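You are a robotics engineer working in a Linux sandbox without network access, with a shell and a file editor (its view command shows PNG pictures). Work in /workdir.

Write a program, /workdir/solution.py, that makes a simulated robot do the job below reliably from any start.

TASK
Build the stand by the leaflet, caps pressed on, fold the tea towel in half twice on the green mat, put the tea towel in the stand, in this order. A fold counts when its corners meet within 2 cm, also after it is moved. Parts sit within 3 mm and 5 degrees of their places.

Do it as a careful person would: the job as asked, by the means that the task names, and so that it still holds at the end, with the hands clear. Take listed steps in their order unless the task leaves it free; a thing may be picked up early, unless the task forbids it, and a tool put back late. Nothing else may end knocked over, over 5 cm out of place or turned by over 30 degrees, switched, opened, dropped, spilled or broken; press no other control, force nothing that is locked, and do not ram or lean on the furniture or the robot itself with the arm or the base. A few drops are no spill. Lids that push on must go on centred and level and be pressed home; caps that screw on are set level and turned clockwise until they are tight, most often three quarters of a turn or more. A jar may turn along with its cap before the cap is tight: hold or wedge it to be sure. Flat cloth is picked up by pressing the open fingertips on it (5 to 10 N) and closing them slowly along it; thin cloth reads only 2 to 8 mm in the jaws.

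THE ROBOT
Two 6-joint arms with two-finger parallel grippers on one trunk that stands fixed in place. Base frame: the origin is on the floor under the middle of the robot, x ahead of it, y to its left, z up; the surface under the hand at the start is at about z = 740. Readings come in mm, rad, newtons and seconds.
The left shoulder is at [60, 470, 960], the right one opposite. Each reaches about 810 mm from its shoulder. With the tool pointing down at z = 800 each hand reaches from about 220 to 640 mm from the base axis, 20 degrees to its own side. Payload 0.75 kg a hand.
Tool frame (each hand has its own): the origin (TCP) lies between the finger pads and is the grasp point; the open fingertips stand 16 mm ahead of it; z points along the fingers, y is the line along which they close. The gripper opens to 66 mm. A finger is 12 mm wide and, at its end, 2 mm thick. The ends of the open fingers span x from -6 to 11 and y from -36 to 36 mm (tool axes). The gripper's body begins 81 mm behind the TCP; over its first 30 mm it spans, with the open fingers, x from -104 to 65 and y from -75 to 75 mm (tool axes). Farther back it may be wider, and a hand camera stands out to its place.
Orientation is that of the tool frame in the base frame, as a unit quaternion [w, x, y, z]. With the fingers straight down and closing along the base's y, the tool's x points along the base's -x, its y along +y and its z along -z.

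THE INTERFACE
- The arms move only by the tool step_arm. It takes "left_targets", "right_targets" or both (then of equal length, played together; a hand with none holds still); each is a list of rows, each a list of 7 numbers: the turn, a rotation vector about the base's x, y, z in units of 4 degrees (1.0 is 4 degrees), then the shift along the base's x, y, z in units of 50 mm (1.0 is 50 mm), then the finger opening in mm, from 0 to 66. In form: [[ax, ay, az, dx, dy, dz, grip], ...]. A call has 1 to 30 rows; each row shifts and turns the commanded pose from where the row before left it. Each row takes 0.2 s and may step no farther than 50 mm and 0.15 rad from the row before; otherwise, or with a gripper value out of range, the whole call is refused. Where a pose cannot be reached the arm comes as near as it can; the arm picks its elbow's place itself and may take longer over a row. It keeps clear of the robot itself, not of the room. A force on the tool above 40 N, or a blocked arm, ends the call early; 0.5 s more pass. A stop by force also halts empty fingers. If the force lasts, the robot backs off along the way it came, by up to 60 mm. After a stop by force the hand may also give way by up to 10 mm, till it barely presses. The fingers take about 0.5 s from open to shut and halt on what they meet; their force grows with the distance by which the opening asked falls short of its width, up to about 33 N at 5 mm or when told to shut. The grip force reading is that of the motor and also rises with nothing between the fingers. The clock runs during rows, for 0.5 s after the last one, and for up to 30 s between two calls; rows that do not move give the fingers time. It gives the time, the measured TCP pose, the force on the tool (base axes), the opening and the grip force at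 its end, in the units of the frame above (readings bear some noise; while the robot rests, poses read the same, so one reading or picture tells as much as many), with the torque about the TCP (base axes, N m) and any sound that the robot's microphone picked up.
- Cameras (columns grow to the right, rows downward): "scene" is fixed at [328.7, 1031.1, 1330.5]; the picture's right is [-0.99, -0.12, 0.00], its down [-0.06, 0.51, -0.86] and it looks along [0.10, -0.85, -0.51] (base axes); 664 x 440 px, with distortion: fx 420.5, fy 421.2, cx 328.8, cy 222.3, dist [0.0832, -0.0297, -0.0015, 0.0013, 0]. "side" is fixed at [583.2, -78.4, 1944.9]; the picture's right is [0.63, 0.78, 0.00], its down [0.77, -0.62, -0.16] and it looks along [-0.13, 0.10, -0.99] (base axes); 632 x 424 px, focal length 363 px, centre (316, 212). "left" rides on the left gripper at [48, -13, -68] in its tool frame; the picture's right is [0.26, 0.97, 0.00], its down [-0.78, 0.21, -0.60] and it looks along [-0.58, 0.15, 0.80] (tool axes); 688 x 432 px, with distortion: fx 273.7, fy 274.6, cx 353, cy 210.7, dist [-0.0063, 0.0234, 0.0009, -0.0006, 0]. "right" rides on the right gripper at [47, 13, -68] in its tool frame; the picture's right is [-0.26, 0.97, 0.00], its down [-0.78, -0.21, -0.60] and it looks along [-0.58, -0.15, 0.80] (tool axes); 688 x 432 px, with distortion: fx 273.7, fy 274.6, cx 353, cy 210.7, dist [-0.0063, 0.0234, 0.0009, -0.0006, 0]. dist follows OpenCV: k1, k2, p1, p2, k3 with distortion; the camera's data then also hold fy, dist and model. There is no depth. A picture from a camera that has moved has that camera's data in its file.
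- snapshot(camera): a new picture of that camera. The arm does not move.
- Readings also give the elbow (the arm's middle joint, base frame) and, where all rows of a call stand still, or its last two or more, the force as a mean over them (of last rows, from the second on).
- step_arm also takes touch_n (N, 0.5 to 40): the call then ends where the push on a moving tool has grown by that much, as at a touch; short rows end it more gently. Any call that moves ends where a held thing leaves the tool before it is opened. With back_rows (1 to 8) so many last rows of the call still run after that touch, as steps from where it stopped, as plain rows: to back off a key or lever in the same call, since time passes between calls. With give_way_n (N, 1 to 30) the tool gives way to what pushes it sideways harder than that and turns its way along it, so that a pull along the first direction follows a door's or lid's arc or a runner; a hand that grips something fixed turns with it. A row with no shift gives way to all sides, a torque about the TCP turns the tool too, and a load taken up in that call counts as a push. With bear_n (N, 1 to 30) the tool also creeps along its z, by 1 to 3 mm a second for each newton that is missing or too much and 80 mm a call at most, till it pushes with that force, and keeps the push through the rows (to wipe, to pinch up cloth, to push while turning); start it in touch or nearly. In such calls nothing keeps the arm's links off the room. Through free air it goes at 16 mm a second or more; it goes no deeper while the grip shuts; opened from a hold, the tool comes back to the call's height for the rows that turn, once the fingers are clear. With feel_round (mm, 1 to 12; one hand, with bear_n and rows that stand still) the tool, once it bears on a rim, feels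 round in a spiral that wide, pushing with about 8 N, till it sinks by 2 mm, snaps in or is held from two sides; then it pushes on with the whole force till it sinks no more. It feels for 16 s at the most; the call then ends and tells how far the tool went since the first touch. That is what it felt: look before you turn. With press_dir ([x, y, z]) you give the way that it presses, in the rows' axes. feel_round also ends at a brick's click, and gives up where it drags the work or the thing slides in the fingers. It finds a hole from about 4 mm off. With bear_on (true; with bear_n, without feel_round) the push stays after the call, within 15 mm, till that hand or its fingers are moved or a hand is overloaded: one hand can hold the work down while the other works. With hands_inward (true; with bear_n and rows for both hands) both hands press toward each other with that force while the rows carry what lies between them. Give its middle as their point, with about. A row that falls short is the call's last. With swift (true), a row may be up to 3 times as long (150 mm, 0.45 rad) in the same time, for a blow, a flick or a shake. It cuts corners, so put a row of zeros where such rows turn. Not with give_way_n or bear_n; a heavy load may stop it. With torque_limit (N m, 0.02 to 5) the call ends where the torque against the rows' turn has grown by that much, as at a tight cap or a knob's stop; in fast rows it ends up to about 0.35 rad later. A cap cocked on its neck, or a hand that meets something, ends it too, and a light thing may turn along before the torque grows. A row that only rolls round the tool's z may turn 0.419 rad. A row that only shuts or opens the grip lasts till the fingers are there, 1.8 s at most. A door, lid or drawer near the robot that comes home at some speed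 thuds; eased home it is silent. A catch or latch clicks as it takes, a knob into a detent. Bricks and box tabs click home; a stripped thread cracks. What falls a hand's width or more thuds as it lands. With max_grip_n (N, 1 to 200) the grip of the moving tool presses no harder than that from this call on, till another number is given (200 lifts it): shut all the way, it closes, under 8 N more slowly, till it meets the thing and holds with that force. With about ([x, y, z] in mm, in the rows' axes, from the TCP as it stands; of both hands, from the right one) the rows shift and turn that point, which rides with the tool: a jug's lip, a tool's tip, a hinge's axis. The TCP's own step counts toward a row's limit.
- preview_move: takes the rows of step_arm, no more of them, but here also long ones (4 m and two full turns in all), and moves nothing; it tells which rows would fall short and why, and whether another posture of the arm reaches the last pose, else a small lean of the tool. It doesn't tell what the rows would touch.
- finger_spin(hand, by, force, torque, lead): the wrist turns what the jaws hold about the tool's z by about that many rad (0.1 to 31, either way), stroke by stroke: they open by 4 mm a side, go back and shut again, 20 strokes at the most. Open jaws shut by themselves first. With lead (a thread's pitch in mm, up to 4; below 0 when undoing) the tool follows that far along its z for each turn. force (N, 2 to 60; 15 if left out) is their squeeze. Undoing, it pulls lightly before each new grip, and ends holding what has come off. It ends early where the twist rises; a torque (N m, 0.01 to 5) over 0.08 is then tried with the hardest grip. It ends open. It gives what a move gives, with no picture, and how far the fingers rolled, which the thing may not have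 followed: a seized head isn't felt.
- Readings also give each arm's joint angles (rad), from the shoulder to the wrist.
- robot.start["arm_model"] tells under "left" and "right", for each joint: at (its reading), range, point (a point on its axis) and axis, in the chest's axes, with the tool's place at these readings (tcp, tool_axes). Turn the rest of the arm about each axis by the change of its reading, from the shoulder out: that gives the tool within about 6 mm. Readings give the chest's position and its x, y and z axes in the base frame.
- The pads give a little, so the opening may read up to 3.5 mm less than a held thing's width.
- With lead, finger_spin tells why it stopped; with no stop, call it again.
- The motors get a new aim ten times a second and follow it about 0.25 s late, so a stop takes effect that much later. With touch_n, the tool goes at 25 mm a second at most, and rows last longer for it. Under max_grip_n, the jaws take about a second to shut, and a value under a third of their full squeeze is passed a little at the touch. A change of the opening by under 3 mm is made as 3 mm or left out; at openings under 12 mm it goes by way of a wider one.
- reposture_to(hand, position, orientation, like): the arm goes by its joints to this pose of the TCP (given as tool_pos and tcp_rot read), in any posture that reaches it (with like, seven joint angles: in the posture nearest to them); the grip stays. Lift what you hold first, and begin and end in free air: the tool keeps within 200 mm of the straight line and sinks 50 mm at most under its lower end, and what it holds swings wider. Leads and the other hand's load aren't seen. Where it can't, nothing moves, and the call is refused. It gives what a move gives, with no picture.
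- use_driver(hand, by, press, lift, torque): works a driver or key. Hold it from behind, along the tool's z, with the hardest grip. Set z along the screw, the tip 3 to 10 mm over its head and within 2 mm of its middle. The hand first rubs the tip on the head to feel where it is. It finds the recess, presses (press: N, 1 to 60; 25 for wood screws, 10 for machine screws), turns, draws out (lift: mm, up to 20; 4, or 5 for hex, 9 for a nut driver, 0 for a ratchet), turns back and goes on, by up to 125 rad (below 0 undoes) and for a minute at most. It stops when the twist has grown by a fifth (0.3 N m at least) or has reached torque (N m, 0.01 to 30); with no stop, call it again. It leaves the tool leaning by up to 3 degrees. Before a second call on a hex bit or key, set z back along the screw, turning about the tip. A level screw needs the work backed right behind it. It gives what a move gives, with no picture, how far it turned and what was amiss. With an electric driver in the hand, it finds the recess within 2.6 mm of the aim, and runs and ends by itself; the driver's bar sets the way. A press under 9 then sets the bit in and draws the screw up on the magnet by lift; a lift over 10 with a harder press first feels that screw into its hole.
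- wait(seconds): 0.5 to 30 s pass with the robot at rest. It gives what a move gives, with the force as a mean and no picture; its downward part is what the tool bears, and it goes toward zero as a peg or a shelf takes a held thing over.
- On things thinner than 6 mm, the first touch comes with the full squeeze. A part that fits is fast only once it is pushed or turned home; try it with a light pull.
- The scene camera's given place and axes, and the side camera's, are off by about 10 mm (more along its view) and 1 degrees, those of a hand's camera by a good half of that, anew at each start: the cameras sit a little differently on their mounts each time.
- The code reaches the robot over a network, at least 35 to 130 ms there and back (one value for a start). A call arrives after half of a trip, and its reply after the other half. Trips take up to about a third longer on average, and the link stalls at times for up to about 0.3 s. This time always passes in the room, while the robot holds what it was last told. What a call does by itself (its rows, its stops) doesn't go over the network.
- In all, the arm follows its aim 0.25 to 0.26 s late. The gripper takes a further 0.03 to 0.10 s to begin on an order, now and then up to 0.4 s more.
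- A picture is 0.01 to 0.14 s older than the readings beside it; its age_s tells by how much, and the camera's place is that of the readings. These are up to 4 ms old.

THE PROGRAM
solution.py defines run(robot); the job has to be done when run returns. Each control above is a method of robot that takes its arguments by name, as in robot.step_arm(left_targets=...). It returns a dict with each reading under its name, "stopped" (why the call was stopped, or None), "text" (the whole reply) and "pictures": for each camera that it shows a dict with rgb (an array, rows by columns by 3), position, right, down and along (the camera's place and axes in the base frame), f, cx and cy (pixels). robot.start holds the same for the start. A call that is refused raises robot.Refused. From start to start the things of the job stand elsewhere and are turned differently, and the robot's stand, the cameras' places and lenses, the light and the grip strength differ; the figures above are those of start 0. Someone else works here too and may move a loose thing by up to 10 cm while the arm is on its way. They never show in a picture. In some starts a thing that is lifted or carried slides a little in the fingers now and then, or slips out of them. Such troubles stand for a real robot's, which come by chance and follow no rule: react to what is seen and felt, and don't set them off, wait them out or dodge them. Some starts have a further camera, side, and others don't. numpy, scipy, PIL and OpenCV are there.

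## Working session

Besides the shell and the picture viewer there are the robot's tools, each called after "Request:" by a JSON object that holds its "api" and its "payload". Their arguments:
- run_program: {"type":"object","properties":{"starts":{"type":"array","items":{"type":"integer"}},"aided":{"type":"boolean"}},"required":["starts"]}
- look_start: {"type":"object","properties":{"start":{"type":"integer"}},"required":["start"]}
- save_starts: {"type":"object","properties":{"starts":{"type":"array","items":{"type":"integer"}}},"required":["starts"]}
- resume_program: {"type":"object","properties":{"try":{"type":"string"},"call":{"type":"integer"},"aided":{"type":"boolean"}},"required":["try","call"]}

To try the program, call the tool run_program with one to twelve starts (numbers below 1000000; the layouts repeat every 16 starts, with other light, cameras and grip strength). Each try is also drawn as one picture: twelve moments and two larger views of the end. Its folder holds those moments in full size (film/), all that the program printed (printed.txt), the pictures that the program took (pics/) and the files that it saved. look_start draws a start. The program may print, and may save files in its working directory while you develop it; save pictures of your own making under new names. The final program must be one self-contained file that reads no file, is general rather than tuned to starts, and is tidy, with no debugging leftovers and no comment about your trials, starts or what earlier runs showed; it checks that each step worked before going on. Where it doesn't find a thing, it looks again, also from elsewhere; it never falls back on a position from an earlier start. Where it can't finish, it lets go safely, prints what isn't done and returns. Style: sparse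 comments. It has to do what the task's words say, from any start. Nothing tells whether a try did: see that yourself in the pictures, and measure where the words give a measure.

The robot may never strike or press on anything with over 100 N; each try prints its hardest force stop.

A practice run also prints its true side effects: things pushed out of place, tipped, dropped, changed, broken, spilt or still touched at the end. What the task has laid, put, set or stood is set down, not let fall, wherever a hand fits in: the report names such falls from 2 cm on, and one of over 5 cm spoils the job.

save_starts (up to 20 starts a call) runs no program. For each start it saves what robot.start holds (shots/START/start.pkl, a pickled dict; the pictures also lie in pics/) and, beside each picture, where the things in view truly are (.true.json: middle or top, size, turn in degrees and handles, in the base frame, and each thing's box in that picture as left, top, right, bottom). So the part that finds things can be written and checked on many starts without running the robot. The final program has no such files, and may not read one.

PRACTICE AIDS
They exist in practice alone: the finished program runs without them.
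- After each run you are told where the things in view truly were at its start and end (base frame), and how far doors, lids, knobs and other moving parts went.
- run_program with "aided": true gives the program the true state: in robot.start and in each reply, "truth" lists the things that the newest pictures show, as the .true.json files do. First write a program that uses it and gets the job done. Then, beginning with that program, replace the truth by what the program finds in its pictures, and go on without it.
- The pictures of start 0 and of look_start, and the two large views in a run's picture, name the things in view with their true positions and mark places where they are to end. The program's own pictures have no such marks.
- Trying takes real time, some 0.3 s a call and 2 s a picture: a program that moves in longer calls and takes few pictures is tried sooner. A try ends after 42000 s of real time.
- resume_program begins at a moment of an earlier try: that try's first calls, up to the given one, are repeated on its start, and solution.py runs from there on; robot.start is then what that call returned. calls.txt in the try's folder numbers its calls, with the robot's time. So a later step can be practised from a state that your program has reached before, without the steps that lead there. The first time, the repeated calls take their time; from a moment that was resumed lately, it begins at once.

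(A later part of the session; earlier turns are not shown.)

Request:
{"api": "run_program", "payload": {"starts": [195,197,198,199,200,201,202,204,205,206,207,210], "aided": true}}

```text
start 195: the program ran to its end; ended at 1770 s after 1067 calls; force stops 0; side effects: none; picture: runs/135_start195/film.png
truly, at the start (base frame, mm): stand middle [405.0, -316.0, 779.0], turned -94.0 degrees; long slat middle [285.0, 445.0, 754.0], turned -90.0 degrees; long slat middle [328.0, 445.0, 754.0], turned -90.0 degrees; long slat middle [371.0, 445.0, 754.0], turned -90.0 degrees; long slat middle [413.0, 445.0, 754.0], turned -90.0 degrees; short slat middle [456.0, 485.0, 754.0], turned -90.0 degrees; short slat middle [499.0, 485.0, 754.0], turned -90.0 degrees; short slat middle [542.0, 485.0, 754.0], turned -90.0 degrees; short slat middle [621.0, 513.0, 751.0], turned -103.0 degrees; price board middle [405.0, -316.0, 778.0], turned -94.0 degrees; dowel cap middle [459.0, 288.0, 758.0], turned 162.0 degrees; dowel cap middle [674.0, 352.0, 749.0], turned -136.0 degrees; tea towel middle [377.0, 69.0, 740.0], its own corners [[295.0, 304.0, 760.0], [210.0, -77.0, 705.0], [453.0, -162.0, 741.0], [559.0, 224.0, 741.0]], 100% lying open; green mat top [435.0, 30.0, 740.0], turned -90.0 degrees; stand top [405.0, -316.0, 752.0], turned -94.0 degrees; slat board middle [435.0, 445.0, 744.0], turned -90.0 degrees
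truly, at the end (base frame, mm): stand middle [402.0, -318.0, 779.0], turned -93.0 degrees; long slat middle [398.0, -418.0, 757.0], turned 178.0 degrees; long slat middle [407.0, -217.0, 757.0], turned 178.0 degrees; long slat middle [398.0, -418.0, 779.0], turned 177.0 degrees; long slat middle [407.0, -218.0, 779.0], turned 177.0 degrees; short slat middle [532.0, -324.0, 768.0], turned -93.0 degrees; short slat middle [273.0, -311.0, 768.0], turned -93.0 degrees; short slat middle [531.0, -324.0, 790.0], turned -93.0 degrees; short slat middle [271.0, -312.0, 790.0], turned 87.0 degrees; price board middle [531.0, -324.0, 822.0], turned -93.0 degrees; dowel cap middle [267.0, -411.0, 806.0], turned 106.0 degrees; dowel cap middle [277.0, -212.0, 806.0], turned 168.0 degrees; tea towel middle [407.0, -317.0, 758.0], its own corners [[313.0, -244.0, 753.0], [320.0, -251.0, 763.0], [317.0, -246.0, 757.0], [322.0, -250.0, 755.0]], 26% lying open; green mat top [435.0, 30.0, 740.0], turned -90.0 degrees; stand top [402.0, -318.0, 752.0], turned -93.0 degrees; slat board middle [435.0, 445.0, 744.0], turned -90.0 degrees

start 197: the program ran to its end; ended at 1818 s after 1049 calls; force stops 0; side effects: none; picture: runs/135_start197/film.png
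truly, at the start (base frame, mm): stand middle [500.0, -488.0, 779.0], turned -97.0 degrees; long slat middle [338.0, 315.0, 754.0], turned -89.0 degrees; long slat middle [380.0, 316.0, 754.0], turned -89.0 degrees; long slat middle [423.0, 316.0, 754.0], turned -89.0 degrees; long slat middle [466.0, 317.0, 754.0], turned -89.0 degrees; short slat middle [508.0, 357.0, 754.0], turned -89.0 degrees; short slat middle [551.0, 358.0, 754.0], turned -89.0 degrees; short slat middle [594.0, 358.0, 754.0], turned -89.0 degrees; short slat middle [723.0, 323.0, 751.0], turned 159.0 degrees; price board middle [500.0, -488.0, 778.0], turned -97.0 degrees; dowel cap middle [534.0, 192.0, 758.0], turned -89.0 degrees; dowel cap middle [708.0, 175.0, 749.0], turned 138.0 degrees; tea towel middle [446.0, -78.0, 741.0], its own corners [[371.0, 160.0, 753.0], [257.0, -220.0, 727.0], [515.0, -311.0, 741.0], [633.0, 72.0, 741.0]], 100% lying open; green mat top [485.0, -120.0, 740.0], turned -90.0 degrees; stand top [500.0, -488.0, 752.0], turned -97.0 degrees; slat board middle [488.0, 317.0, 744.0], turned -89.0 degrees
truly, at the end (base frame, mm): stand middle [490.0, -488.0, 779.0], turned -96.0 degrees; long slat middle [481.0, -587.0, 757.0], turned 175.0 degrees; long slat middle [500.0, -389.0, 757.0], turned 174.0 degrees; long slat middle [481.0, -587.0, 779.0], turned 174.0 degrees; long slat middle [500.0, -389.0, 779.0], turned 175.0 degrees; short slat middle [619.0, -501.0, 768.0], turned -96.0 degrees; short slat middle [361.0, -476.0, 768.0], turned -95.0 degrees; short slat middle [620.0, -501.0, 790.0], turned -96.0 degrees; short slat middle [360.0, -476.0, 790.0], turned 84.0 degrees; price board middle [620.0, -501.0, 822.0], turned -96.0 degrees; dowel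 cap middle [351.0, -575.0, 806.0], turned 173.0 degrees; dowel cap middle [370.0, -376.0, 806.0], turned 74.0 degrees; tea towel middle [495.0, -484.0, 758.0], its own corners [[396.0, -422.0, 753.0], [411.0, -422.0, 766.0], [404.0, -420.0, 759.0], [403.0, -423.0, 755.0]], 24% lying open; green mat top [485.0, -120.0, 740.0], turned -90.0 degrees; stand top [490.0, -488.0, 752.0], turned -96.0 degrees; slat board middle [488.0, 317.0, 744.0], turned -89.0 degrees

start 198: the program ran to its end; ended at 2213 s after 1378 calls; force stops 0; side effects: none; picture: runs/135_start198/film.png
truly, at the start (base frame, mm): stand middle [431.0, -323.0, 779.0], turned -76.0 degrees; long slat middle [296.0, 457.0, 754.0], turned -89.0 degrees; long slat middle [339.0, 457.0, 754.0], turned -89.0 degrees; long slat middle [382.0, 378.0, 754.0], turned 90.0 degrees; long slat middle [424.0, 459.0, 754.0], turned -89.0 degrees; short slat middle [466.0, 499.0, 754.0], turned -89.0 degrees; short slat middle [512.0, 545.0, 754.0], turned 90.0 degrees; short slat middle [552.0, 500.0, 754.0], turned -89.0 degrees; short slat middle [673.0, 525.0, 745.0], turned 80.0 degrees; price board middle [431.0, -323.0, 778.0], turned -76.0 degrees; dowel cap middle [503.0, 283.0, 751.0], turned 13.0 degrees; dowel cap middle [605.0, 349.0, 758.0], turned -93.0 degrees; tea towel middle [361.0, 25.0, 740.0], its own corners [[247.0, 251.0, 741.0], [213.0, -147.0, 708.0], [467.0, -194.0, 741.0], [520.0, 204.0, 741.0]], 100% lying open; green mat top [435.0, 30.0, 740.0], turned -90.0 degrees; stand top [431.0, -323.0, 752.0], turned -76.0 degrees
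truly, at the end (base frame, mm): stand middle [422.0, -325.0, 779.0], turned -75.0 degrees; long slat middle [449.0, -421.0, 757.0], turned -165.0 degrees; long slat middle [397.0, -228.0, 757.0], turned -165.0 degrees; long slat middle [449.0, -421.0, 779.0], turned 15.0 degrees; long slat middle [397.0, -228.0, 779.0], turned -165.0 degrees; short slat middle [548.0, -291.0, 768.0], turned -75.0 degrees; short slat middle [297.0, -358.0, 768.0], turned 106.0 degrees; short slat middle [549.0, -291.0, 790.0], turned -75.0 degrees; short slat middle [296.0, -359.0, 790.0], turned -75.0 degrees; price board middle [548.0, -291.0, 822.0], turned -75.0 degrees; dowel cap middle [323.0, -455.0, 806.0], turned 23.0 degrees; dowel cap middle [271.0, -262.0, 806.0], turned -148.0 degrees; tea towel middle [410.0, -315.0, 758.0], its own corners [[290.0, -290.0, 753.0], [322.0, -284.0, 771.0], [301.0, -292.0, 765.0], [301.0, -292.0, 758.0]], 26% lying open; green mat top [435.0, 30.0, 740.0], turned -90.0 degrees; stand top [422.0, -325.0, 752.0], turned -75.0 degrees; slat board middle [446.0, 459.0, 744.0], turned -89.0 degrees

start 199: the program ran to its end; ended at 2095 s after 1266 calls; force stops 0; side effects: none; picture: runs/135_start199/film.png
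truly, at the start (base frame, mm): stand middle [449.0, -460.0, 779.0], turned -70.0 degrees; long slat middle [282.0, 308.0, 754.0], turned -89.0 degrees; long slat middle [325.0, 309.0, 754.0], turned -89.0 degrees; long slat middle [368.0, 309.0, 754.0], turned -89.0 degrees; long slat middle [411.0, 310.0, 754.0], turned -89.0 degrees; short slat middle [453.0, 350.0, 754.0], turned -89.0 degrees; short slat middle [496.0, 351.0, 754.0], turned -89.0 degrees; short slat middle [539.0, 351.0, 754.0], turned -89.0 degrees; short slat middle [745.0, 324.0, 745.0], turned -96.0 degrees; price board middle [449.0, -460.0, 778.0], turned -70.0 degrees; dowel cap middle [508.0, 181.0, 758.0], turned -2.0 degrees; dowel cap middle [688.0, 157.0, 749.0], turned 123.0 degrees; tea towel middle [411.0, -118.0, 741.0], its own corners [[320.0, 117.0, 741.0], [229.0, -273.0, 741.0], [496.0, -346.0, 741.0], [588.0, 44.0, 741.0]], 100% lying open; green mat top [435.0, -120.0, 740.0], turned -90.0 degrees; stand top [449.0, -460.0, 752.0], turned -70.0 degrees; slat board middle [432.0, 310.0, 744.0], turned -89.0 degrees
truly, at the end (base frame, mm): stand middle [444.0, -461.0, 779.0], turned -68.0 degrees; long slat middle [481.0, -553.0, 757.0], turned -158.0 degrees; long slat middle [407.0, -367.0, 757.0], turned -158.0 degrees; long slat middle [481.0, -553.0, 779.0], turned -158.0 degrees; long slat middle [407.0, -368.0, 779.0], turned -158.0 degrees; short slat middle [564.0, -413.0, 768.0], turned 112.0 degrees; short slat middle [323.0, -510.0, 768.0], turned 112.0 degrees; short slat middle [564.0, -412.0, 790.0], turned 112.0 degrees; short slat middle [323.0, -510.0, 790.0], turned 112.0 degrees; price board middle [565.0, -413.0, 822.0], turned -68.0 degrees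; dowel cap middle [360.0, -602.0, 806.0], turned -110.0 degrees; dowel cap middle [286.0, -416.0, 806.0], turned 45.0 degrees; tea towel middle [436.0, -466.0, 759.0], its own corners [[318.0, -446.0, 762.0], [345.0, -448.0, 767.0], [329.0, -423.0, 760.0], [321.0, -448.0, 763.0]], 27% lying open; green mat top [435.0, -120.0, 740.0], turned -90.0 degrees; stand top [444.0, -461.0, 752.0], turned -68.0 degrees; slat board middle [432.0, 310.0, 744.0], turned -89.0 degrees

start 200: the program ran to its end; ended at 1077 s after 633 calls; force stops 0; side effects: none; picture: runs/135_start200/film.png
truly, at the start (base frame, mm): stand middle [429.0, -386.0, 779.0], turned -69.0 degrees; long slat middle [285.0, 395.0, 754.0], turned -90.0 degrees; long slat middle [328.0, 395.0, 754.0], turned -90.0 degrees; long slat middle [731.0, 381.0, 745.0], turned 57.0 degrees; long slat middle [413.0, 395.0, 754.0], turned -90.0 degrees; short slat middle [456.0, 435.0, 754.0], turned -90.0 degrees; short slat middle [500.0, 463.0, 754.0], turned -95.0 degrees; short slat middle [542.0, 435.0, 754.0], turned -90.0 degrees; short slat middle [584.0, 435.0, 754.0], turned -90.0 degrees; price board middle [429.0, -386.0, 778.0], turned -69.0 degrees; dowel cap middle [480.0, 270.0, 758.0], turned -90.0 degrees; dowel cap middle [523.0, 274.0, 758.0], turned 10.0 degrees; tea towel middle [408.0, -51.0, 741.0], its own corners [[208.0, 103.0, 737.0], [332.0, -278.0, 741.0], [599.0, -202.0, 741.0], [474.0, 179.0, 741.0]], 100% lying open; green mat top [435.0, -20.0, 740.0], turned -90.0 degrees; stand top [429.0, -386.0, 752.0], turned -69.0 degrees
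truly, at the end (base frame, mm): stand middle [426.0, -386.0, 779.0], turned -69.0 degrees; long slat middle [462.0, -479.0, 757.0], turned -159.0 degrees; long slat middle [391.0, -292.0, 757.0], turned -159.0 degrees; long slat middle [691.0, 406.0, 750.0], turned 52.0 degrees; long slat middle [462.0, -480.0, 779.0], turned -159.0 degrees; short slat middle [549.0, -339.0, 768.0], turned -69.0 degrees; short slat middle [305.0, -432.0, 768.0], turned -69.0 degrees; short slat middle [542.0, 435.0, 754.0], turned -90.0 degrees; short slat middle [584.0, 435.0, 754.0], turned -90.0 degrees; price board middle [493.0, -564.0, 766.0], turned -159.0 degrees; dowel cap middle [480.0, 270.0, 758.0], turned -90.0 degrees; dowel cap middle [523.0, 274.0, 758.0], turned 10.0 degrees; tea towel middle [450.0, -3.0, 741.0], its own corners [[304.0, 199.0, 741.0], [315.0, -200.0, 741.0], [590.0, -196.0, 741.0], [577.0, 197.0, 741.0]], 100% lying open; green mat top [435.0, -20.0, 740.0], turned -90.0 degrees; stand top [426.0, -386.0, 752.0], turned -69.0 degrees; slat board middle [435.0, 395.0, 744.0], turned -90.0 degrees
Stopped at part 6 of the stand: a long slat is not where it was. Not done: part 6 of the stand, part 7 of the stand, part 8 of the stand, part 9 of the stand, cap 1, cap 2, the first fold, the second fold, smoothing the hem, matching the corners, putting the towel in the stand, laying the towel flat, matching the corners again.

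start 201: the program ran to its end; ended at 1248 s after 750 calls; force stops 0; side effects: none; picture: runs/135_start201/film.png
truly, at the start (base frame, mm): stand middle [501.0, -383.0, 779.0], turned -77.0 degrees; long slat middle [338.0, 394.0, 754.0], turned -93.0 degrees; long slat middle [381.0, 392.0, 754.0], turned -93.0 degrees; long slat middle [423.0, 390.0, 754.0], turned -93.0 degrees; long slat middle [466.0, 388.0, 754.0], turned -93.0 degrees; short slat middle [511.0, 426.0, 754.0], turned -93.0 degrees; short slat middle [754.0, 363.0, 745.0], turned 103.0 degrees; short slat middle [596.0, 421.0, 754.0], turned -93.0 degrees; short slat middle [639.0, 419.0, 754.0], turned -93.0 degrees; price board middle [501.0, -383.0, 778.0], turned -77.0 degrees; dowel cap middle [548.0, 357.0, 758.0], turned 177.0 degrees; dowel cap middle [642.0, 241.0, 758.0], turned -170.0 degrees; tea towel middle [525.0, -4.0, 741.0], its own corners [[364.0, 190.0, 741.0], [401.0, -208.0, 741.0], [677.0, -194.0, 741.0], [640.0, 206.0, 741.0]], 100% lying open; green mat top [485.0, -20.0, 740.0], turned -90.0 degrees; stand top [501.0, -383.0, 752.0], turned -77.0 degrees
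truly, at the end (base frame, mm): stand middle [498.0, -384.0, 779.0], turned -77.0 degrees; long slat middle [522.0, -481.0, 757.0], turned -166.0 degrees; long slat middle [476.0, -287.0, 757.0], turned -166.0 degrees; long slat middle [522.0, -481.0, 779.0], turned -166.0 degrees; long slat middle [476.0, -286.0, 779.0], turned -167.0 degrees; short slat middle [624.0, -354.0, 768.0], turned -76.0 degrees; short slat middle [699.0, 349.0, 750.0], turned 110.0 degrees; short slat middle [372.0, -414.0, 768.0], turned -76.0 degrees; short slat middle [624.0, -354.0, 790.0], turned -77.0 degrees; price board middle [544.0, -569.0, 766.0], turned -167.0 degrees; dowel cap middle [548.0, 357.0, 758.0], turned 177.0 degrees; dowel cap middle [642.0, 241.0, 758.0], turned -170.0 degrees; tea towel middle [512.0, -4.0, 741.0], its own corners [[360.0, 191.0, 741.0], [386.0, -206.0, 741.0], [657.0, -194.0, 741.0], [633.0, 203.0, 741.0]], 100% lying open; green mat top [485.0, -20.0, 740.0], turned -90.0 degrees; stand top [498.0, -384.0, 752.0], turned -77.0 degrees; slat board middle [488.0, 387.0, 744.0], turned -93.0 degrees
Stopped at part 8 of the stand: no short slat was found. Not done: part 8 of the stand, part 9 of the stand, cap 1, cap 2, the first fold, the second fold, smoothing the hem, matching the corners, putting the towel in the stand, laying the towel flat, matching the corners again.

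start 202: the program ran to its end; ended at 1462 s after 847 calls; force stops 0; side effects: none; picture: runs/135_start202/film.png
truly, at the start (base frame, mm): stand middle [441.0, -409.0, 779.0], turned -89.0 degrees; long slat middle [285.0, 395.0, 754.0], turned -90.0 degrees; long slat middle [328.0, 395.0, 754.0], turned -90.0 degrees; long slat middle [370.0, 395.0, 754.0], turned -90.0 degrees; long slat middle [413.0, 395.0, 754.0], turned -90.0 degrees; short slat middle [456.0, 435.0, 754.0], turned -90.0 degrees; short slat middle [499.0, 435.0, 754.0], turned -90.0 degrees; short slat middle [630.0, 238.0, 753.0], turned -7.0 degrees; short slat middle [728.0, 476.0, 745.0], turned -80.0 degrees; price board middle [441.0, -409.0, 778.0], turned -89.0 degrees; dowel cap middle [480.0, 270.0, 758.0], turned -90.0 degrees; dowel cap middle [655.0, 334.0, 749.0], turned 128.0 degrees; tea towel middle [415.0, -22.0, 741.0], its own corners [[251.0, 170.0, 741.0], [294.0, -228.0, 741.0], [570.0, -210.0, 741.0], [527.0, 190.0, 741.0]], 100% lying open; green mat top [435.0, -20.0, 740.0], turned -90.0 degrees; stand top [441.0, -409.0, 752.0], turned -89.0 degrees; slat board middle [435.0, 395.0, 744.0], turned -90.0 degrees
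truly, at the end (base frame, mm): stand middle [437.0, -412.0, 779.0], turned -88.0 degrees; long slat middle [442.0, -512.0, 757.0], turned -178.0 degrees; long slat middle [434.0, -311.0, 757.0], turned -178.0 degrees; long slat middle [442.0, -512.0, 779.0], turned -178.0 degrees; long slat middle [434.0, -312.0, 779.0], turned -178.0 degrees; short slat middle [566.0, -407.0, 768.0], turned -88.0 degrees; short slat middle [308.0, -417.0, 768.0], turned -88.0 degrees; short slat middle [566.0, -407.0, 790.0], turned -88.0 degrees; short slat middle [308.0, -417.0, 790.0], turned -88.0 degrees; price board middle [567.0, -407.0, 822.0], turned -88.0 degrees; dowel cap middle [311.0, -517.0, 806.0], turned 177.0 degrees; dowel cap middle [280.0, 6.0, 750.0], turned -65.0 degrees; tea towel middle [448.0, -8.0, 741.0], its own corners [[302.0, 194.0, 741.0], [313.0, -205.0, 741.0], [588.0, -202.0, 741.0], [575.0, 194.0, 741.0]], 100% lying open; green mat top [435.0, -20.0, 740.0], turned -90.0 degrees; stand top [437.0, -412.0, 752.0], turned -88.0 degrees; slat board middle [435.0, 395.0, 744.0], turned -90.0 degrees
Stopped at cap 2: a cap is not where it was. Not done: cap 2, the first fold, the second fold, smoothing the hem, matching the corners, putting the towel in the stand, laying the towel flat, matching the corners again.

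start 204: the program ran to its end; ended at 1231 s after 688 calls; force stops 1, the hardest at 45 N; side effects: none; picture: runs/135_start204/film.png
truly, at the start (base frame, mm): stand middle [481.0, -457.0, 779.0], turned -79.0 degrees; long slat middle [315.0, 302.0, 745.0], turned 96.0 degrees; long slat middle [391.0, 348.0, 754.0], turned -82.0 degrees; long slat middle [434.0, 354.0, 754.0], turned -82.0 degrees; long slat middle [476.0, 360.0, 754.0], turned -82.0 degrees; short slat middle [513.0, 406.0, 754.0], turned -82.0 degrees; short slat middle [555.0, 412.0, 754.0], turned -82.0 degrees; short slat middle [597.0, 418.0, 754.0], turned -82.0 degrees; short slat middle [680.0, 393.0, 751.0], turned -69.0 degrees; price board middle [481.0, -457.0, 778.0], turned -79.0 degrees; dowel cap middle [575.0, 238.0, 758.0], turned -51.0 degrees; dowel cap middle [651.0, 239.0, 758.0], turned 46.0 degrees; tea towel middle [481.0, -37.0, 741.0], its own corners [[408.0, 201.0, 757.0], [288.0, -178.0, 741.0], [550.0, -270.0, 741.0], [668.0, 111.0, 741.0]], 100% lying open; green mat top [485.0, -70.0, 740.0], turned -90.0 degrees; stand top [481.0, -457.0, 752.0], turned -79.0 degrees; slat board middle [497.0, 363.0, 744.0], turned -82.0 degrees
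truly, at the end (base frame, mm): stand middle [477.0, -457.0, 779.0], turned -78.0 degrees; long slat middle [496.0, -555.0, 757.0], turned 11.0 degrees; long slat middle [457.0, -359.0, 757.0], turned -168.0 degrees; long slat middle [497.0, -555.0, 779.0], turned -168.0 degrees; long slat middle [457.0, -359.0, 779.0], turned -169.0 degrees; short slat middle [603.0, -432.0, 768.0], turned -78.0 degrees; short slat middle [349.0, -483.0, 768.0], turned -78.0 degrees; short slat middle [605.0, -432.0, 790.0], turned -79.0 degrees; short slat middle [349.0, -483.0, 790.0], turned 102.0 degrees; price board middle [490.0, -613.0, 766.0], turned -173.0 degrees; dowel cap middle [575.0, 238.0, 758.0], turned -51.0 degrees; dowel cap middle [651.0, 239.0, 758.0], turned 46.0 degrees; tea towel middle [499.0, -44.0, 741.0], its own corners [[360.0, 165.0, 741.0], [360.0, -234.0, 741.0], [632.0, -247.0, 741.0], [632.0, 148.0, 741.0]], 100% lying open; green mat top [485.0, -70.0, 740.0], turned -90.0 degrees; stand top [477.0, -457.0, 752.0], turned -78.0 degrees; slat board middle [498.0, 363.0, 744.0], turned -82.0 degrees
Stopped at part 9 of the stand: a price board is not where it was. Not done: part 9 of the stand, cap 1, cap 2, the first fold, the second fold, smoothing the hem, matching the corners, putting the towel in the stand, laying the towel flat, matching the corners again.

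start 205: the program ran to its end; ended at 1390 s after 800 calls; force stops 0; side effects: none; picture: runs/135_start205/film.png
truly, at the start (base frame, mm): stand middle [410.0, -343.0, 779.0], turned -89.0 degrees; long slat middle [281.0, 477.0, 754.0], turned -93.0 degrees; long slat middle [324.0, 475.0, 754.0], turned -93.0 degrees; long slat middle [366.0, 473.0, 754.0], turned -93.0 degrees; long slat middle [409.0, 470.0, 754.0], turned -93.0 degrees; short slat middle [745.0, 437.0, 745.0], turned 68.0 degrees; short slat middle [497.0, 506.0, 754.0], turned -93.0 degrees; short slat middle [539.0, 504.0, 754.0], turned -93.0 degrees; short slat middle [582.0, 502.0, 754.0], turned -93.0 degrees; price board middle [410.0, -343.0, 778.0], turned -89.0 degrees; dowel cap middle [452.0, 323.0, 758.0], turned -36.0 degrees; dowel cap middle [568.0, 325.0, 758.0], turned 119.0 degrees; tea towel middle [412.0, -15.0, 741.0], its own corners [[233.0, 163.0, 741.0], [309.0, -231.0, 742.0], [582.0, -189.0, 741.0], [507.0, 205.0, 741.0]], 100% lying open; green mat top [435.0, 30.0, 740.0], turned -90.0 degrees; stand top [410.0, -343.0, 752.0], turned -89.0 degrees
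truly, at the end (base frame, mm): stand middle [409.0, -344.0, 779.0], turned -89.0 degrees; long slat middle [411.0, -443.0, 757.0], turned -179.0 degrees; long slat middle [408.0, -243.0, 757.0], turned -179.0 degrees; long slat middle [411.0, -443.0, 779.0], turned -179.0 degrees; long slat middle [409.0, -243.0, 779.0], turned -179.0 degrees; short slat middle [292.0, -1.0, 745.0], turned -92.0 degrees; short slat middle [538.0, -343.0, 768.0], turned -89.0 degrees; short slat middle [279.0, -344.0, 768.0], turned -89.0 degrees; short slat middle [312.0, 16.0, 745.0], turned -92.0 degrees; price board middle [412.0, -534.0, 766.0], turned -179.0 degrees; dowel cap middle [452.0, 323.0, 758.0], turned -36.0 degrees; dowel cap middle [568.0, 325.0, 758.0], turned 119.0 degrees; tea towel middle [449.0, 12.0, 741.0], its own corners [[301.0, 210.0, 741.0], [313.0, -180.0, 741.0], [587.0, -182.0, 741.0], [576.0, 213.0, 741.0]], 100% lying open; green mat top [435.0, 30.0, 740.0], turned -90.0 degrees; stand top [409.0, -344.0, 752.0], turned -89.0 degrees; slat board middle [431.0, 469.0, 744.0], turned -93.0 degrees
Stopped at part 7 of the stand: the right hand missed a short slat. Not done: part 7 of the stand, part 8 of the stand, part 9 of the stand, cap 1, cap 2, the first fold, the second fold, smoothing the hem, matching the corners, putting the towel in the stand, laying the towel flat, matching the corners again.

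start 206: the program ran to its end; ended at 933 s after 575 calls; force stops 0; side effects: none; picture: runs/135_start206/film.png
truly, at the start (base frame, mm): stand middle [426.0, -362.0, 779.0], turned -79.0 degrees; long slat middle [308.0, 405.0, 755.0], turned -89.0 degrees; long slat middle [351.0, 406.0, 754.0], turned -90.0 degrees; long slat middle [394.0, 351.0, 754.0], turned -89.0 degrees; long slat middle [436.0, 406.0, 754.0], turned -90.0 degrees; short slat middle [479.0, 447.0, 754.0], turned -90.0 degrees; short slat middle [522.0, 447.0, 754.0], turned -90.0 degrees; short slat middle [564.0, 447.0, 754.0], turned -90.0 degrees; short slat middle [603.0, 493.0, 754.0], turned -91.0 degrees; price board middle [426.0, -362.0, 778.0], turned -79.0 degrees; dowel cap middle [503.0, 300.0, 758.0], turned 128.0 degrees; dowel cap middle [581.0, 302.0, 758.0], turned -156.0 degrees; tea towel middle [418.0, 38.0, 741.0], its own corners [[313.0, 266.0, 750.0], [246.0, -128.0, 741.0], [517.0, -184.0, 741.0], [583.0, 211.0, 741.0]], 100% lying open; green mat top [435.0, -20.0, 740.0], turned -90.0 degrees; stand top [426.0, -362.0, 752.0], turned -79.0 degrees
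truly, at the end (base frame, mm): stand middle [424.0, -363.0, 779.0], turned -79.0 degrees; long slat middle [443.0, -461.0, 757.0], turned -169.0 degrees; long slat middle [406.0, -264.0, 757.0], turned -169.0 degrees; long slat middle [282.0, -6.0, 749.0], turned -91.0 degrees; long slat middle [442.0, -461.0, 779.0], turned -169.0 degrees; short slat middle [552.0, -338.0, 768.0], turned -79.0 degrees; short slat middle [297.0, -388.0, 768.0], turned -79.0 degrees; short slat middle [564.0, 447.0, 754.0], turned -90.0 degrees; short slat middle [603.0, 493.0, 754.0], turned -91.0 degrees; price board middle [462.0, -551.0, 766.0], turned -169.0 degrees; dowel cap middle [503.0, 300.0, 758.0], turned 128.0 degrees; dowel cap middle [581.0, 302.0, 758.0], turned -156.0 degrees; tea towel middle [448.0, 15.0, 741.0], its own corners [[312.0, 228.0, 741.0], [301.0, -170.0, 741.0], [575.0, -191.0, 741.0], [586.0, 207.0, 741.0]], 100% lying open; green mat top [435.0, -20.0, 740.0], turned -90.0 degrees; stand top [424.0, -363.0, 752.0], turned -79.0 degrees; slat board middle [458.0, 406.0, 744.0], turned -90.0 degrees
Stopped at part 6 of the stand: no long slat was found. Not done: part 6 of the stand, part 7 of the stand, part 8 of the stand, part 9 of the stand, cap 1, cap 2, the first fold, the second fold, smoothing the hem, matching the corners, putting the towel in the stand, laying the towel flat, matching the corners again.

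start 207: the program ran to its end; ended at 1706 s after 1001 calls; force stops 0; side effects: none; picture: runs/135_start207/film.png
truly, at the start (base frame, mm): stand middle [499.0, -368.0, 779.0], turned -113.0 degrees; long slat middle [344.0, 441.0, 754.0], turned -88.0 degrees; long slat middle [386.0, 443.0, 754.0], turned -88.0 degrees; long slat middle [429.0, 444.0, 754.0], turned -88.0 degrees; long slat middle [472.0, 445.0, 754.0], turned -88.0 degrees; short slat middle [514.0, 486.0, 754.0], turned -88.0 degrees; short slat middle [556.0, 488.0, 754.0], turned -88.0 degrees; short slat middle [603.0, 345.0, 754.0], turned -86.0 degrees; short slat middle [642.0, 490.0, 754.0], turned -88.0 degrees; price board middle [499.0, -368.0, 778.0], turned -113.0 degrees; dowel cap middle [540.0, 296.0, 758.0], turned -163.0 degrees; dowel cap middle [734.0, 379.0, 749.0], turned -129.0 degrees; tea towel middle [481.0, -11.0, 741.0], its own corners [[366.0, 214.0, 741.0], [317.0, -185.0, 741.0], [590.0, -229.0, 741.0], [640.0, 169.0, 741.0]], 100% lying open; green mat top [485.0, 30.0, 740.0], turned -90.0 degrees; stand top [499.0, -368.0, 752.0], turned -113.0 degrees
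truly, at the end (base frame, mm): stand middle [497.0, -369.0, 779.0], turned -112.0 degrees; long slat middle [460.0, -462.0, 757.0], turned 159.0 degrees; long slat middle [534.0, -276.0, 757.0], turned 158.0 degrees; long slat middle [460.0, -462.0, 779.0], turned 158.0 degrees; long slat middle [533.0, -276.0, 779.0], turned 158.0 degrees; short slat middle [617.0, -417.0, 768.0], turned -112.0 degrees; short slat middle [377.0, -321.0, 768.0], turned -112.0 degrees; short slat middle [617.0, -418.0, 790.0], turned -112.0 degrees; short slat middle [375.0, -322.0, 790.0], turned -112.0 degrees; price board middle [618.0, -417.0, 822.0], turned -112.0 degrees; dowel cap middle [339.0, -415.0, 806.0], turned 125.0 degrees; dowel cap middle [413.0, -229.0, 806.0], turned 162.0 degrees; tea towel middle [503.0, -372.0, 758.0], its own corners [[446.0, -270.0, 753.0], [446.0, -280.0, 765.0], [447.0, -273.0, 756.0], [452.0, -278.0, 755.0]], 26% lying open; green mat top [485.0, 30.0, 740.0], turned -90.0 degrees; stand top [497.0, -369.0, 752.0], turned -112.0 degrees; slat board middle [494.0, 446.0, 744.0], turned -88.0 degrees

start 210: the program ran to its end; ended at 2041 s after 1210 calls; force stops 0; side effects: none; picture: runs/135_start210/film.png
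truly, at the start (base frame, mm): stand middle [503.0, -452.0, 779.0], turned -92.0 degrees; long slat middle [317.0, 219.0, 754.0], turned 80.0 degrees; long slat middle [376.0, 346.0, 754.0], turned -91.0 degrees; long slat middle [419.0, 346.0, 754.0], turned -91.0 degrees; long slat middle [462.0, 345.0, 754.0], turned -91.0 degrees; short slat middle [505.0, 384.0, 754.0], turned -91.0 degrees; short slat middle [548.0, 384.0, 754.0], turned -91.0 degrees; short slat middle [628.0, 419.0, 754.0], turned -96.0 degrees; short slat middle [716.0, 313.0, 745.0], turned 92.0 degrees; price board middle [503.0, -452.0, 778.0], turned -92.0 degrees; dowel cap middle [547.0, 194.0, 758.0], turned 164.0 degrees; dowel cap middle [609.0, 207.0, 758.0], turned 115.0 degrees; tea towel middle [490.0, -91.0, 741.0], its own corners [[287.0, 60.0, 741.0], [418.0, -320.0, 741.0], [683.0, -240.0, 745.0], [553.0, 140.0, 741.0]], 100% lying open; green mat top [485.0, -70.0, 740.0], turned -90.0 degrees; stand top [503.0, -452.0, 752.0], turned -92.0 degrees; slat board middle [483.0, 345.0, 744.0], turned -91.0 degrees
truly, at the end (base frame, mm): stand middle [494.0, -451.0, 779.0], turned -92.0 degrees; long slat middle [499.0, -352.0, 757.0], turned -2.0 degrees; long slat middle [490.0, -552.0, 757.0], turned 178.0 degrees; long slat middle [490.0, -552.0, 779.0], turned 178.0 degrees; long slat middle [498.0, -352.0, 779.0], turned 178.0 degrees; short slat middle [623.0, -456.0, 768.0], turned -92.0 degrees; short slat middle [364.0, -446.0, 768.0], turned -92.0 degrees; short slat middle [624.0, -457.0, 790.0], turned -92.0 degrees; short slat middle [363.0, -447.0, 790.0], turned 88.0 degrees; price board middle [624.0, -457.0, 822.0], turned -92.0 degrees; dowel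 cap middle [360.0, -546.0, 806.0], turned 70.0 degrees; dowel cap middle [368.0, -346.0, 806.0], turned 48.0 degrees; tea towel middle [502.0, -460.0, 757.0], its own corners [[404.0, -402.0, 753.0], [409.0, -407.0, 758.0], [406.0, -395.0, 757.0], [407.0, -401.0, 755.0]], 26% lying open; green mat top [485.0, -70.0, 740.0], turned -90.0 degrees; stand top [494.0, -451.0, 752.0], turned -92.0 degrees; slat board middle [483.0, 345.0, 744.0], turned -91.0 degrees
```

```bash
cd /workdir/dev
for s in 200 201; do echo == $s; awk '/^DRAG/{f=1} f' ../runs/135_start$s/log.txt | egrep "^(SLATS|BAR|TAKE|TROUBLE|DRAG|   STOP|   SOUND)" | cut -c1-200 | head -24; done
```

```text
== 200
DRAG [745.69 374.78 741.74] [-41.8   27.43  -0.  ] [ 0.63 -1.91  4.15] [-1.9 -0.9  7.8]
BAR long slat [703.88 402.21 741.74] 56.72 0.0 0
BAR long slat [703.88 402.21 741.74] 56.72 0.0 0
TROUBLE 517 a long slat is not where it was | add pass_slat measure
SLATS s(555,431,749)0.95 s(598,430,749)0.90 l(705,400,739)0.68 [538.14 271.9  757.   494.97 266.23 757.  ]
BAR long slat [705.99 400.82 739.63] 52.02 0.0 0
BAR long slat [705.99 400.82 739.63] 52.02 0.0 0
TROUBLE 554 a long slat is not where it was | add pass_slat measure
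SLATS s(599,431,748)0.95 s(555,431,749)0.94 l(706,402,739)0.67 [538.11 271.6  757.   494.96 266.09 757.  ]
BAR long slat [706.89 402.12 739.89] 51.94 0.0 0
BAR long slat [706.89 402.12 739.89] 51.94 0.0 0
TROUBLE 592 a long slat is not where it was | add pass_slat measure
SLATS s(599,430,749)0.96 s(555,431,749)0.95 l(707,402,739)0.67 [537.4  271.24 757.   495.04 265.96 757.  ]
BAR long slat [707.09 402.32 739.77] 51.95 0.0 0
BAR long slat [707.09 402.32 739.77] 51.95 0.0 0
TROUBLE 630 a long slat is not where it was | add pass_slat measure
== 201
DRAG [752.38 356.66 742.13] [-53.6  -12.32  -0.  ] [1.25 2.5  4.1 ] [-2.6  2.   8.9]
BAR short slat [698.78 344.34 742.13] 102.94 0.0 0
BAR short slat [698.78 344.34 742.13] 102.94 0.0 0
TROUBLE 644 a short slat is not where it was | add pass_slat measure
SLATS [548.27 349.83 757.   640.71 232.56 757.  ]
TROUBLE 677 no short slat was found | add pass_slat
SLATS s(699,337,742)0.47 [548.02 349.83 757.   641.69 232.1  757.  ]
BAR short slat [699.05 337.2  742.88] 109.16 0.0 0
BAR short slat [699.05 337.2  742.88] 109.16 0.0 0
TROUBLE 715 a short slat is not where it was | add pass_slat measure
SLATS [548.37 349.8  757.   640.9  232.74 757.  ]
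TROUBLE 747 no short slat was found | add pass_slat
```

```bash
cd /workdir/dev && last(){ n=$(grep -n CHECKPOINT ../runs/135_start$1/log.txt | tail -1 | cut -d: -f1); tail -n +$n ../runs/135_start$1/log.txt; }; for s in 202 204 205 206; do echo == $s; last $s | egrep "^(CHECK|SLATS|BAR|TAKE|HELD|PECK|SEAT|SLID|TROUBLE|DRAG|CAP|STUB|   cap|   STOP|   SOUND)" | cut -c1-170 | head -22; done
```

```text
== 202
CHECKPOINT cap 1 635 t 1141.6
   cap [656.25 335.82 748.75] 0.92 [0.9  0.86 0.86 0.86 0.88 0.88 0.87]
CAP [656.25 335.82 748.75] [0. 0. 1.] 0.92
TAKE cap 22.4 [-1.11 -1.55 10.1 ] [-6.  0.]
   cap [270.26  18.13 747.4 ] 0.78 [0.77 0.85 0.85 0.82 0.82 0.82 0.79]
CAP [269.76  17.18 751.35] [0.91 0.41 0.07] 0.85
TAKE cap 26.9 [-2.55  1.46 11.75] [-0.  0.]
TROUBLE 668 the right hand missed a cap | add_cap set_cap take_upright_cap take_cap
SLATS l(615,18,729)0.31 [269.87  15.54 757.   888.77 -98.87 757.  ]
   cap [269.76  14.03 751.45] 0.83 [0.84 0.86 0.89 0.89 0.89 0.89 0.89]
CAP [270.01  12.93 751.55] [-0.96 -0.26  0.07] 0.89
   STOP out of reach ["left hand out of reach, approached as far as the arm can: row 15 (row 15: the arm would meet the robot's body; short by 21.0 mm and 0.017 rad)"]
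TROUBLE 715 a move was stopped: out of reach | add_cap set_cap pass_cap turn_cap take_cap grasp travel move move_together
SLATS [270.15  15.16 757.   888.13 -97.96 757.  ]
   cap [270.04  13.49 750.55] 0.85 [0.86 0.85 0.89 0.89 0.88 0.9  0.9 ]
CAP [270.54  12.49 750.3 ] [ 0.38 -0.92  0.07] 0.9
TAKE cap 22.4 [ 2.26  2.06 15.63] [21.01  0.46]
   cap [282.46   6.95 749.05] 0.75 [0.76 0.76 0.71 0.72 0.78 0.78 0.72]
CAP [282.21   7.05 753.55] [-0.99 -0.13  0.07] 0.78
   cap [282.28   7.38 749.5 ] 0.74 [0.75 0.77 0.72 0.72 0.79 0.74 0.74]
CAP [282.38   6.88 752.5 ] [-0.99 -0.13  0.07] 0.79
   cap [282.57   6.62 748.15] 0.75 [0.76 0.78 0.72 0.72 0.8  0.74 0.74]
== 204
CHECKPOINT part 8 of the stand 646 t 1168.1
BAR price board [ 500.75 -652.99  739.59] 9.97 0.89 1
TAKE right price board 6.9 [-2.77 -1.61 46.49] [-0.  0.]
HELD [-2.77  0.31 46.5 ] 0.47 [-0.45 -0.  ] 0.6313353
   STOP stopped in row 7 (right hand): the held thing left the tool; the commanded pose is now the measured one []
TROUBLE 656 a move was stopped: stopped in row 7 (right hand): the held thing left the tool; the commanded pose is now the measured one | add mount check_stand look trave
BAR price board [ 502.49 -651.09  740.  ] 10.13 0.0 0
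BAR price board [ 502.49 -651.09  740.  ] 10.13 0.0 0
TROUBLE 668 a price board is not where it was | add take_to_mount measure
BAR price board [ 502.49 -651.09  740.  ] 10.13 0.0 0
BAR price board [ 502.49 -651.09  740.  ] 10.13 0.0 0
TROUBLE 676 a price board is not where it was | add take_to_mount measure
BAR price board [ 502.49 -651.09  740.  ] 10.13 0.0 0
BAR price board [ 502.49 -651.09  740.  ] 10.13 0.0 0
TROUBLE 685 a price board is not where it was | add take_to_mount measure
== 205
CHECKPOINT part 6 of the stand 557 t 995.7
BAR short slat [584.68 505.54 748.54] 87.63 0.97 1
TAKE left short slat 16.9 [-1.21  1.03 19.29] [-0.  0.]
BAR short slat [283.71  12.3  739.4 ] 89.86 0.96 1
TAKE right short slat 16.9 [-0.89  1.5  20.14] [-0.  0.]
HELD [-0.89 -0.76 20.11] -0.08 [-0.16 -0.  ] 0.5057751
PECK short slat 0 [-10.4   -0.55] -2.97 [-0.19 -0.25 -0.81 -0.25] [-0.16 -1.96  0.95 -1.96] [ 0.1 -0.8  0.3]
BAR short slat [281.81   8.55 739.82] 90.47 0.96 1
TAKE right short slat 17.1 [-2.82 -2.65 18.43] [-0.  0.]
HELD [-2.82 -0.71 18.4 ] 0.35 [-0.59 -0.  ] 0.48888507
   STOP stopped in row 5 (right hand): the held thing left the tool; the commanded pose is now the measured one []
TROUBLE 614 a move was stopped: stopped in row 5 (right hand): the held thing left the tool; the commanded pose is now the measured one | add mount check_stand look trave
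SLATS s(748,441,739)0.95 [573.18 327.88 757.   456.78 326.08 757.  ]
BAR short slat [748.08 442.21 739.36] 68.39 0.95 1
DRAG [748.08 442.21 739.36] [-65.08  25.78  -0.  ] [-3.35 -1.04 -1.15] [-12.4   1.4  11.4]
BAR short slat [728.31 526.38 738.8 ] 54.39 0.93 1
BAR short slat [727.73 526.44 739.5 ] 54.39 0.95 1
DRAG [727.73 526.44 739.5 ] [-36.58  26.2   -0.  ] [ 0.13 -5.24  1.4 ] [-5.8 -1.3  9.2]
BAR short slat [691.75 550.87 739.49] 44.74 0.95 1
TAKE left short slat 17.7 [-0.01  0.26 22.36] [-11.07  -8.46]
BAR short slat [276.7    6.95 739.76] 89.56 0.95 1
TAKE right short slat 0.0 [ 5.57  2.88 27.57] [-0.  0.]
== 206
CHECKPOINT part 5 of the stand 463 t 776.0
SLATS s(600,495,746)0.95 s(561,449,746)0.94 [580.12 304.03 757.   500.61 300.81 757.  ]
TROUBLE 474 no long slat was found | add pass_slat
SLATS s(561,450,746)0.94 s(599,495,746)0.93 [580.38 303.96 757.   501.21 302.24 757.  ]
TROUBLE 506 no long slat was found | add pass_slat
SLATS s(561,449,747)0.95 s(599,495,747)0.92 [579.29 304.19 757.   500.31 300.59 757.  ]
TROUBLE 539 no long slat was found | add pass_slat
SLATS s(561,450,746)0.95 s(599,495,747)0.92 [579.82 304.67 757.   500.44 301.04 757.  ]
TROUBLE 572 no long slat was found | add pass_slat
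```

```bash
cd /workdir/dev && egrep "^(CHECK|SLATS|BAR|TAKE|HELD|PECK|SEAT|SLID|TROUBLE|DRAG|   STOP|   SOUND)" ../runs/135_start206/log.txt | cut -c1-190 | grep -B6 -A8 -m1 TROUBLE; echo; cat t70.py; cat lib.py; for s in 200 201 205; do grep -h "shot.*\(lane\|rake\)" ../runs/135_start$s/log.txt | cut -c1-60; done
```

```text
BAR long slat [391.59 353.   747.9 ] 90.76 0.94 2
TAKE left long slat 17.0 [-0.2   1.7  19.17] [-0.  0.]
BAR long slat [273.63  -1.37 739.41] 89.73 0.99 1
TAKE right long slat 17.0 [-0.17 -0.36 19.01] [-0.  0.]
HELD [-0.17  0.31 18.97] 0.38 [0.05 0.  ] 0.81339145
   STOP stopped in row 5 (right hand): the held thing left the tool; the commanded pose is now the measured one []
TROUBLE 341 a move was stopped: stopped in row 5 (right hand): the held thing left the tool; the commanded pose is now the measured one | add mount check_stand look travel move move_together
SLATS l(433,408,747)0.98 s(561,449,747)0.95 s(599,495,746)0.94 [579.98 304.62 757.   500.33 300.66 757.  ]
BAR long slat [433.67 408.25 747.41] 90.65 0.99 1
TAKE left long slat 0.0 [-1.    2.33 19.17] [-0.  0.]
TROUBLE 386 the left hand missed a long slat | add pass_slat take
SLATS l(359,435,746)0.99 s(561,449,747)0.95 s(600,495,747)0.92 [580.08 304.37 757.   499.95 300.94 757.  ]
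BAR long slat [359.64 435.4  747.83] 90.69 0.99 1
TAKE left long slat 17.0 [-0.32  2.61 18.71] [-0.  0.]
BAR long slat [278.25  -6.44 757.93] 89.88 0.98 1

from lib import *
import os
# args RUN:call,call ; shows picture + classes
ims=[];lab=[]
for a in sys.argv[1:]:
    r,k=a.split(':')
    S={s.n:s for s in shots(r,None,tint=False)}
    for i in k.split(','):
        s=S[min(S,key=lambda n:abs(n-int(i)))]
        ims.append(s.rgb); lab.append(f'{r} {s.n} {s.tag}')
        if os.environ.get('C','1')=='1': ims.append(PAL[s.colours]); lab.append('')
grid(ims,cols=int(os.environ.get('COLS',2)),labels=lab,scale=float(os.environ.get('S',0.8)))
import sys,glob,types,pickle,numpy as np,cv2
sol=types.ModuleType('sol'); sys.modules['sol']=sol
exec(compile(''.join(open(f).read() for f in sorted(glob.glob('/workdir/src/*.py'))),'/workdir/dev/_all.py','exec'),sol.__dict__)
open('/workdir/dev/_all.py','w').write(''.join(open(f).read() for f in sorted(glob.glob('/workdir/src/*.py'))))
from sol import *
np.set_printoptions(precision=2,suppress=True,linewidth=200)
def start(s): return pickle.load(open(f'/workdir/shots/{s%16}/start.pkl','rb'))
def rundir(r): return glob.glob(f'/workdir/runs/{r}')[0] if '/' not in r else r
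def records(r,kind=None):
    out=[]
    with open(rundir(r)+'/log.pkl','rb') as f:
        while True:
            try: e=pickle.load(f)
            except Exception: break
            if kind is None or e[0]==kind:
                un=lambda x: x if x.ndim==3 else cv2.imdecode(x,1)[...,::-1].copy()
                if e[0]=='shot': e[4]['rgb']=un(e[4]['rgb'])
                if e[0]=='peek': e=e[:3]+(un(e[3]),)
                out.append(e)
    return out
_S0=None
_T={}
def tints(r):
    if r not in _T:
        S=shots(r,'cal',False); _T[r]={}
        for h in ('left','right'):
            Q=[s for s in S if s.arm.name==h]
            if Q:
                for s in Q: s.arm=Q[0].arm
                balance(Q[0].arm,Q,np.array([430,0,741.])); _T[r][h]=Q[0].arm.tint
    return _T[r]
PAL=np.array([[0,0,0],[70,70,70],[255,0,0],[0,200,220],[0,130,0],[220,160,60],[255,255,255]],np.uint8)
def shots(r,tag=None,tint=True):
    global _S0
    _S0=_S0 or start(0); out=[]
    E=records(r,'shot'); last={e[3]:e[5] for e in E}
    for _,n,t,h,pic,err,mount,op,truth in E:
        if not err.any(): err=last[h]
        if tag is not None and not t.startswith(tag): continue
        a=Arm(h,_S0); a.errors=err; a.mount=mount; a.opening=op
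        a.tint=[e for e in E if e[3]==h][-1][4]['tint'] if 'tint' in pic else tints(r).get(h,a.tint) if tint else a.tint
        s=Shot(pic,a); s.tag=t; s.n=n; s.truth=truth; out.append(s)
    return out
def grid(ims,fn='/workdir/view/a.png',cols=2,scale=1,labels=None):
    ims=[np.ascontiguousarray(i if i.ndim==3 else np.dstack([i]*3)) for i in ims]
    if scale!=1: ims=[cv2.resize(i,None,fx=scale,fy=scale,interpolation=cv2.INTER_AREA if scale<1 else cv2.INTER_CUBIC) for i in ims]
    H=max(i.shape[0] for i in ims);W=max(i.shape[1] for i in ims)
    out=np.zeros((H*((len(ims)+cols-1)//cols),W*min(cols,len(ims)),3),np.uint8)
    for k,i in enumerate(ims):
        y,x=k//cols*H,k%cols*W; out[y:y+i.shape[0],x:x+i.shape[1]]=i
        if labels: cv2.putText(out,str(labels[k]),(x+3,y+14),0,0.5,(255,255,0),1)
    cv2.imwrite(fn,out[:,:,::-1])
def dots(im,uv,c=(0,255,0),r=1):
    for u in np.reshape(uv,(-1,2)):
        if np.abs(u).max()<3000: cv2.circle(im,(int(round(u[0]*16)),int(round(u[1]*16))),int(r*16),c,-1,cv2.LINE_AA,4)
def truth_things(s):
    import json
    seen={}
    for f in glob.glob(f'/workdir/shots/{s%16}/pics/*.true.json'):
        for t in json.load(open(f))['things']: seen[(t['name'],tuple(t.get('centre',t.get('top'))))]=t
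    return list(seen.values())
def overlay(s,things):
    im=s.rgb.copy()
    for t in things:
        if 'centre' not in t or 'yaw' not in t: continue
        T=frame(t['centre'],rz(rad(t['yaw'])))
        if 'slat' in t['name'] and 'board' not in t['name']:
            L=t['size'][0]/2; dots(im,s.project(apply(T,[[a*L,b*9,5.5] for a in(-1,1) for b in (-1,1)]+[[L-10,0,5.5],[10-L,0,5.5]])),(255,0,255))
        if t['name']=='stand':
            dots(im,s.project(apply(T,[[a*113,b*143,-27.5] for a in(-1,1) for b in (-1,1)]+[[a*100,b*130,z] for a in(-1,1) for b in (-1,1) for z in (-27.5,39.5)])),(0,0,255))
        if t['name']=='dowel cap': dots(im,s.project(apply(T,[[0,0,9.5]])),(0,255,0))
    return im
def peeks(r,cam='scene',box=None): 
    E=[e for e in records(r,'peek') if e[2]==cam]
    return [e[3] if box is None else e[3][box[1]:box[3],box[0]:box[2]] for e in E],[e[1] for e in E]
def draw_fit(im,shape,pose,s):
    c,m,p=edge_profiles(shape,pose,s,4)
    if not len(c): return im
    o,w=edge_offsets(c,0.8); good=(np.abs(o)<1)&(w>0.4); k=im.shape[1]/s.rgb.shape[1]
    uv=(s.project(apply(pose,p))+0.5)*k-0.5
    dots(im,uv[good],(0,255,0),0.8); dots(im,uv[~good],(255,0,255),0.8); return im
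def xyy(p): return np.r_[p[:3,3],deg(bearing(p[:3,0]))]
def ortho(s,c,half,cell=0.33,z=741.,gain=True):
    """top view: x up, y left"""
    hx,hy=(half,half) if np.isscalar(half) else half
    x,y=np.meshgrid(np.arange(c[0]+hx,c[0]-hx,-cell),np.arange(c[1]+hy,c[1]-hy,-cell),indexing='ij')
    return lookup(s.rgb,s.project(np.stack([x,y,0*x+z],-1)),cv2.INTER_CUBIC)
def towel_of(s):
    for t in s.truth or []:
        if t['name']=='tea towel': return np.array(t['own_corners'])
   shot 504 left lane t 861.0 [645.13 441.92 936.57]
   shot 507 left rake t 865.0 [754.03 364.91 765.8 ]
   shot 630 left lane t 1081.1 [634.11 329.02 937.1 ]
   shot 634 left rake t 1086.2 [763.59 363.6  766.15]
   shot 655 left lane t 1156.7 [638.56 485.87 938.28]
   shot 659 left rake t 1162.3 [754.06 435.51 758.29]
   shot 672 left lane t 1180.7 [627.24 594.19 939.14]
   shot 675 left rake t 1184.7 [738.26 511.69 761.6 ]
```

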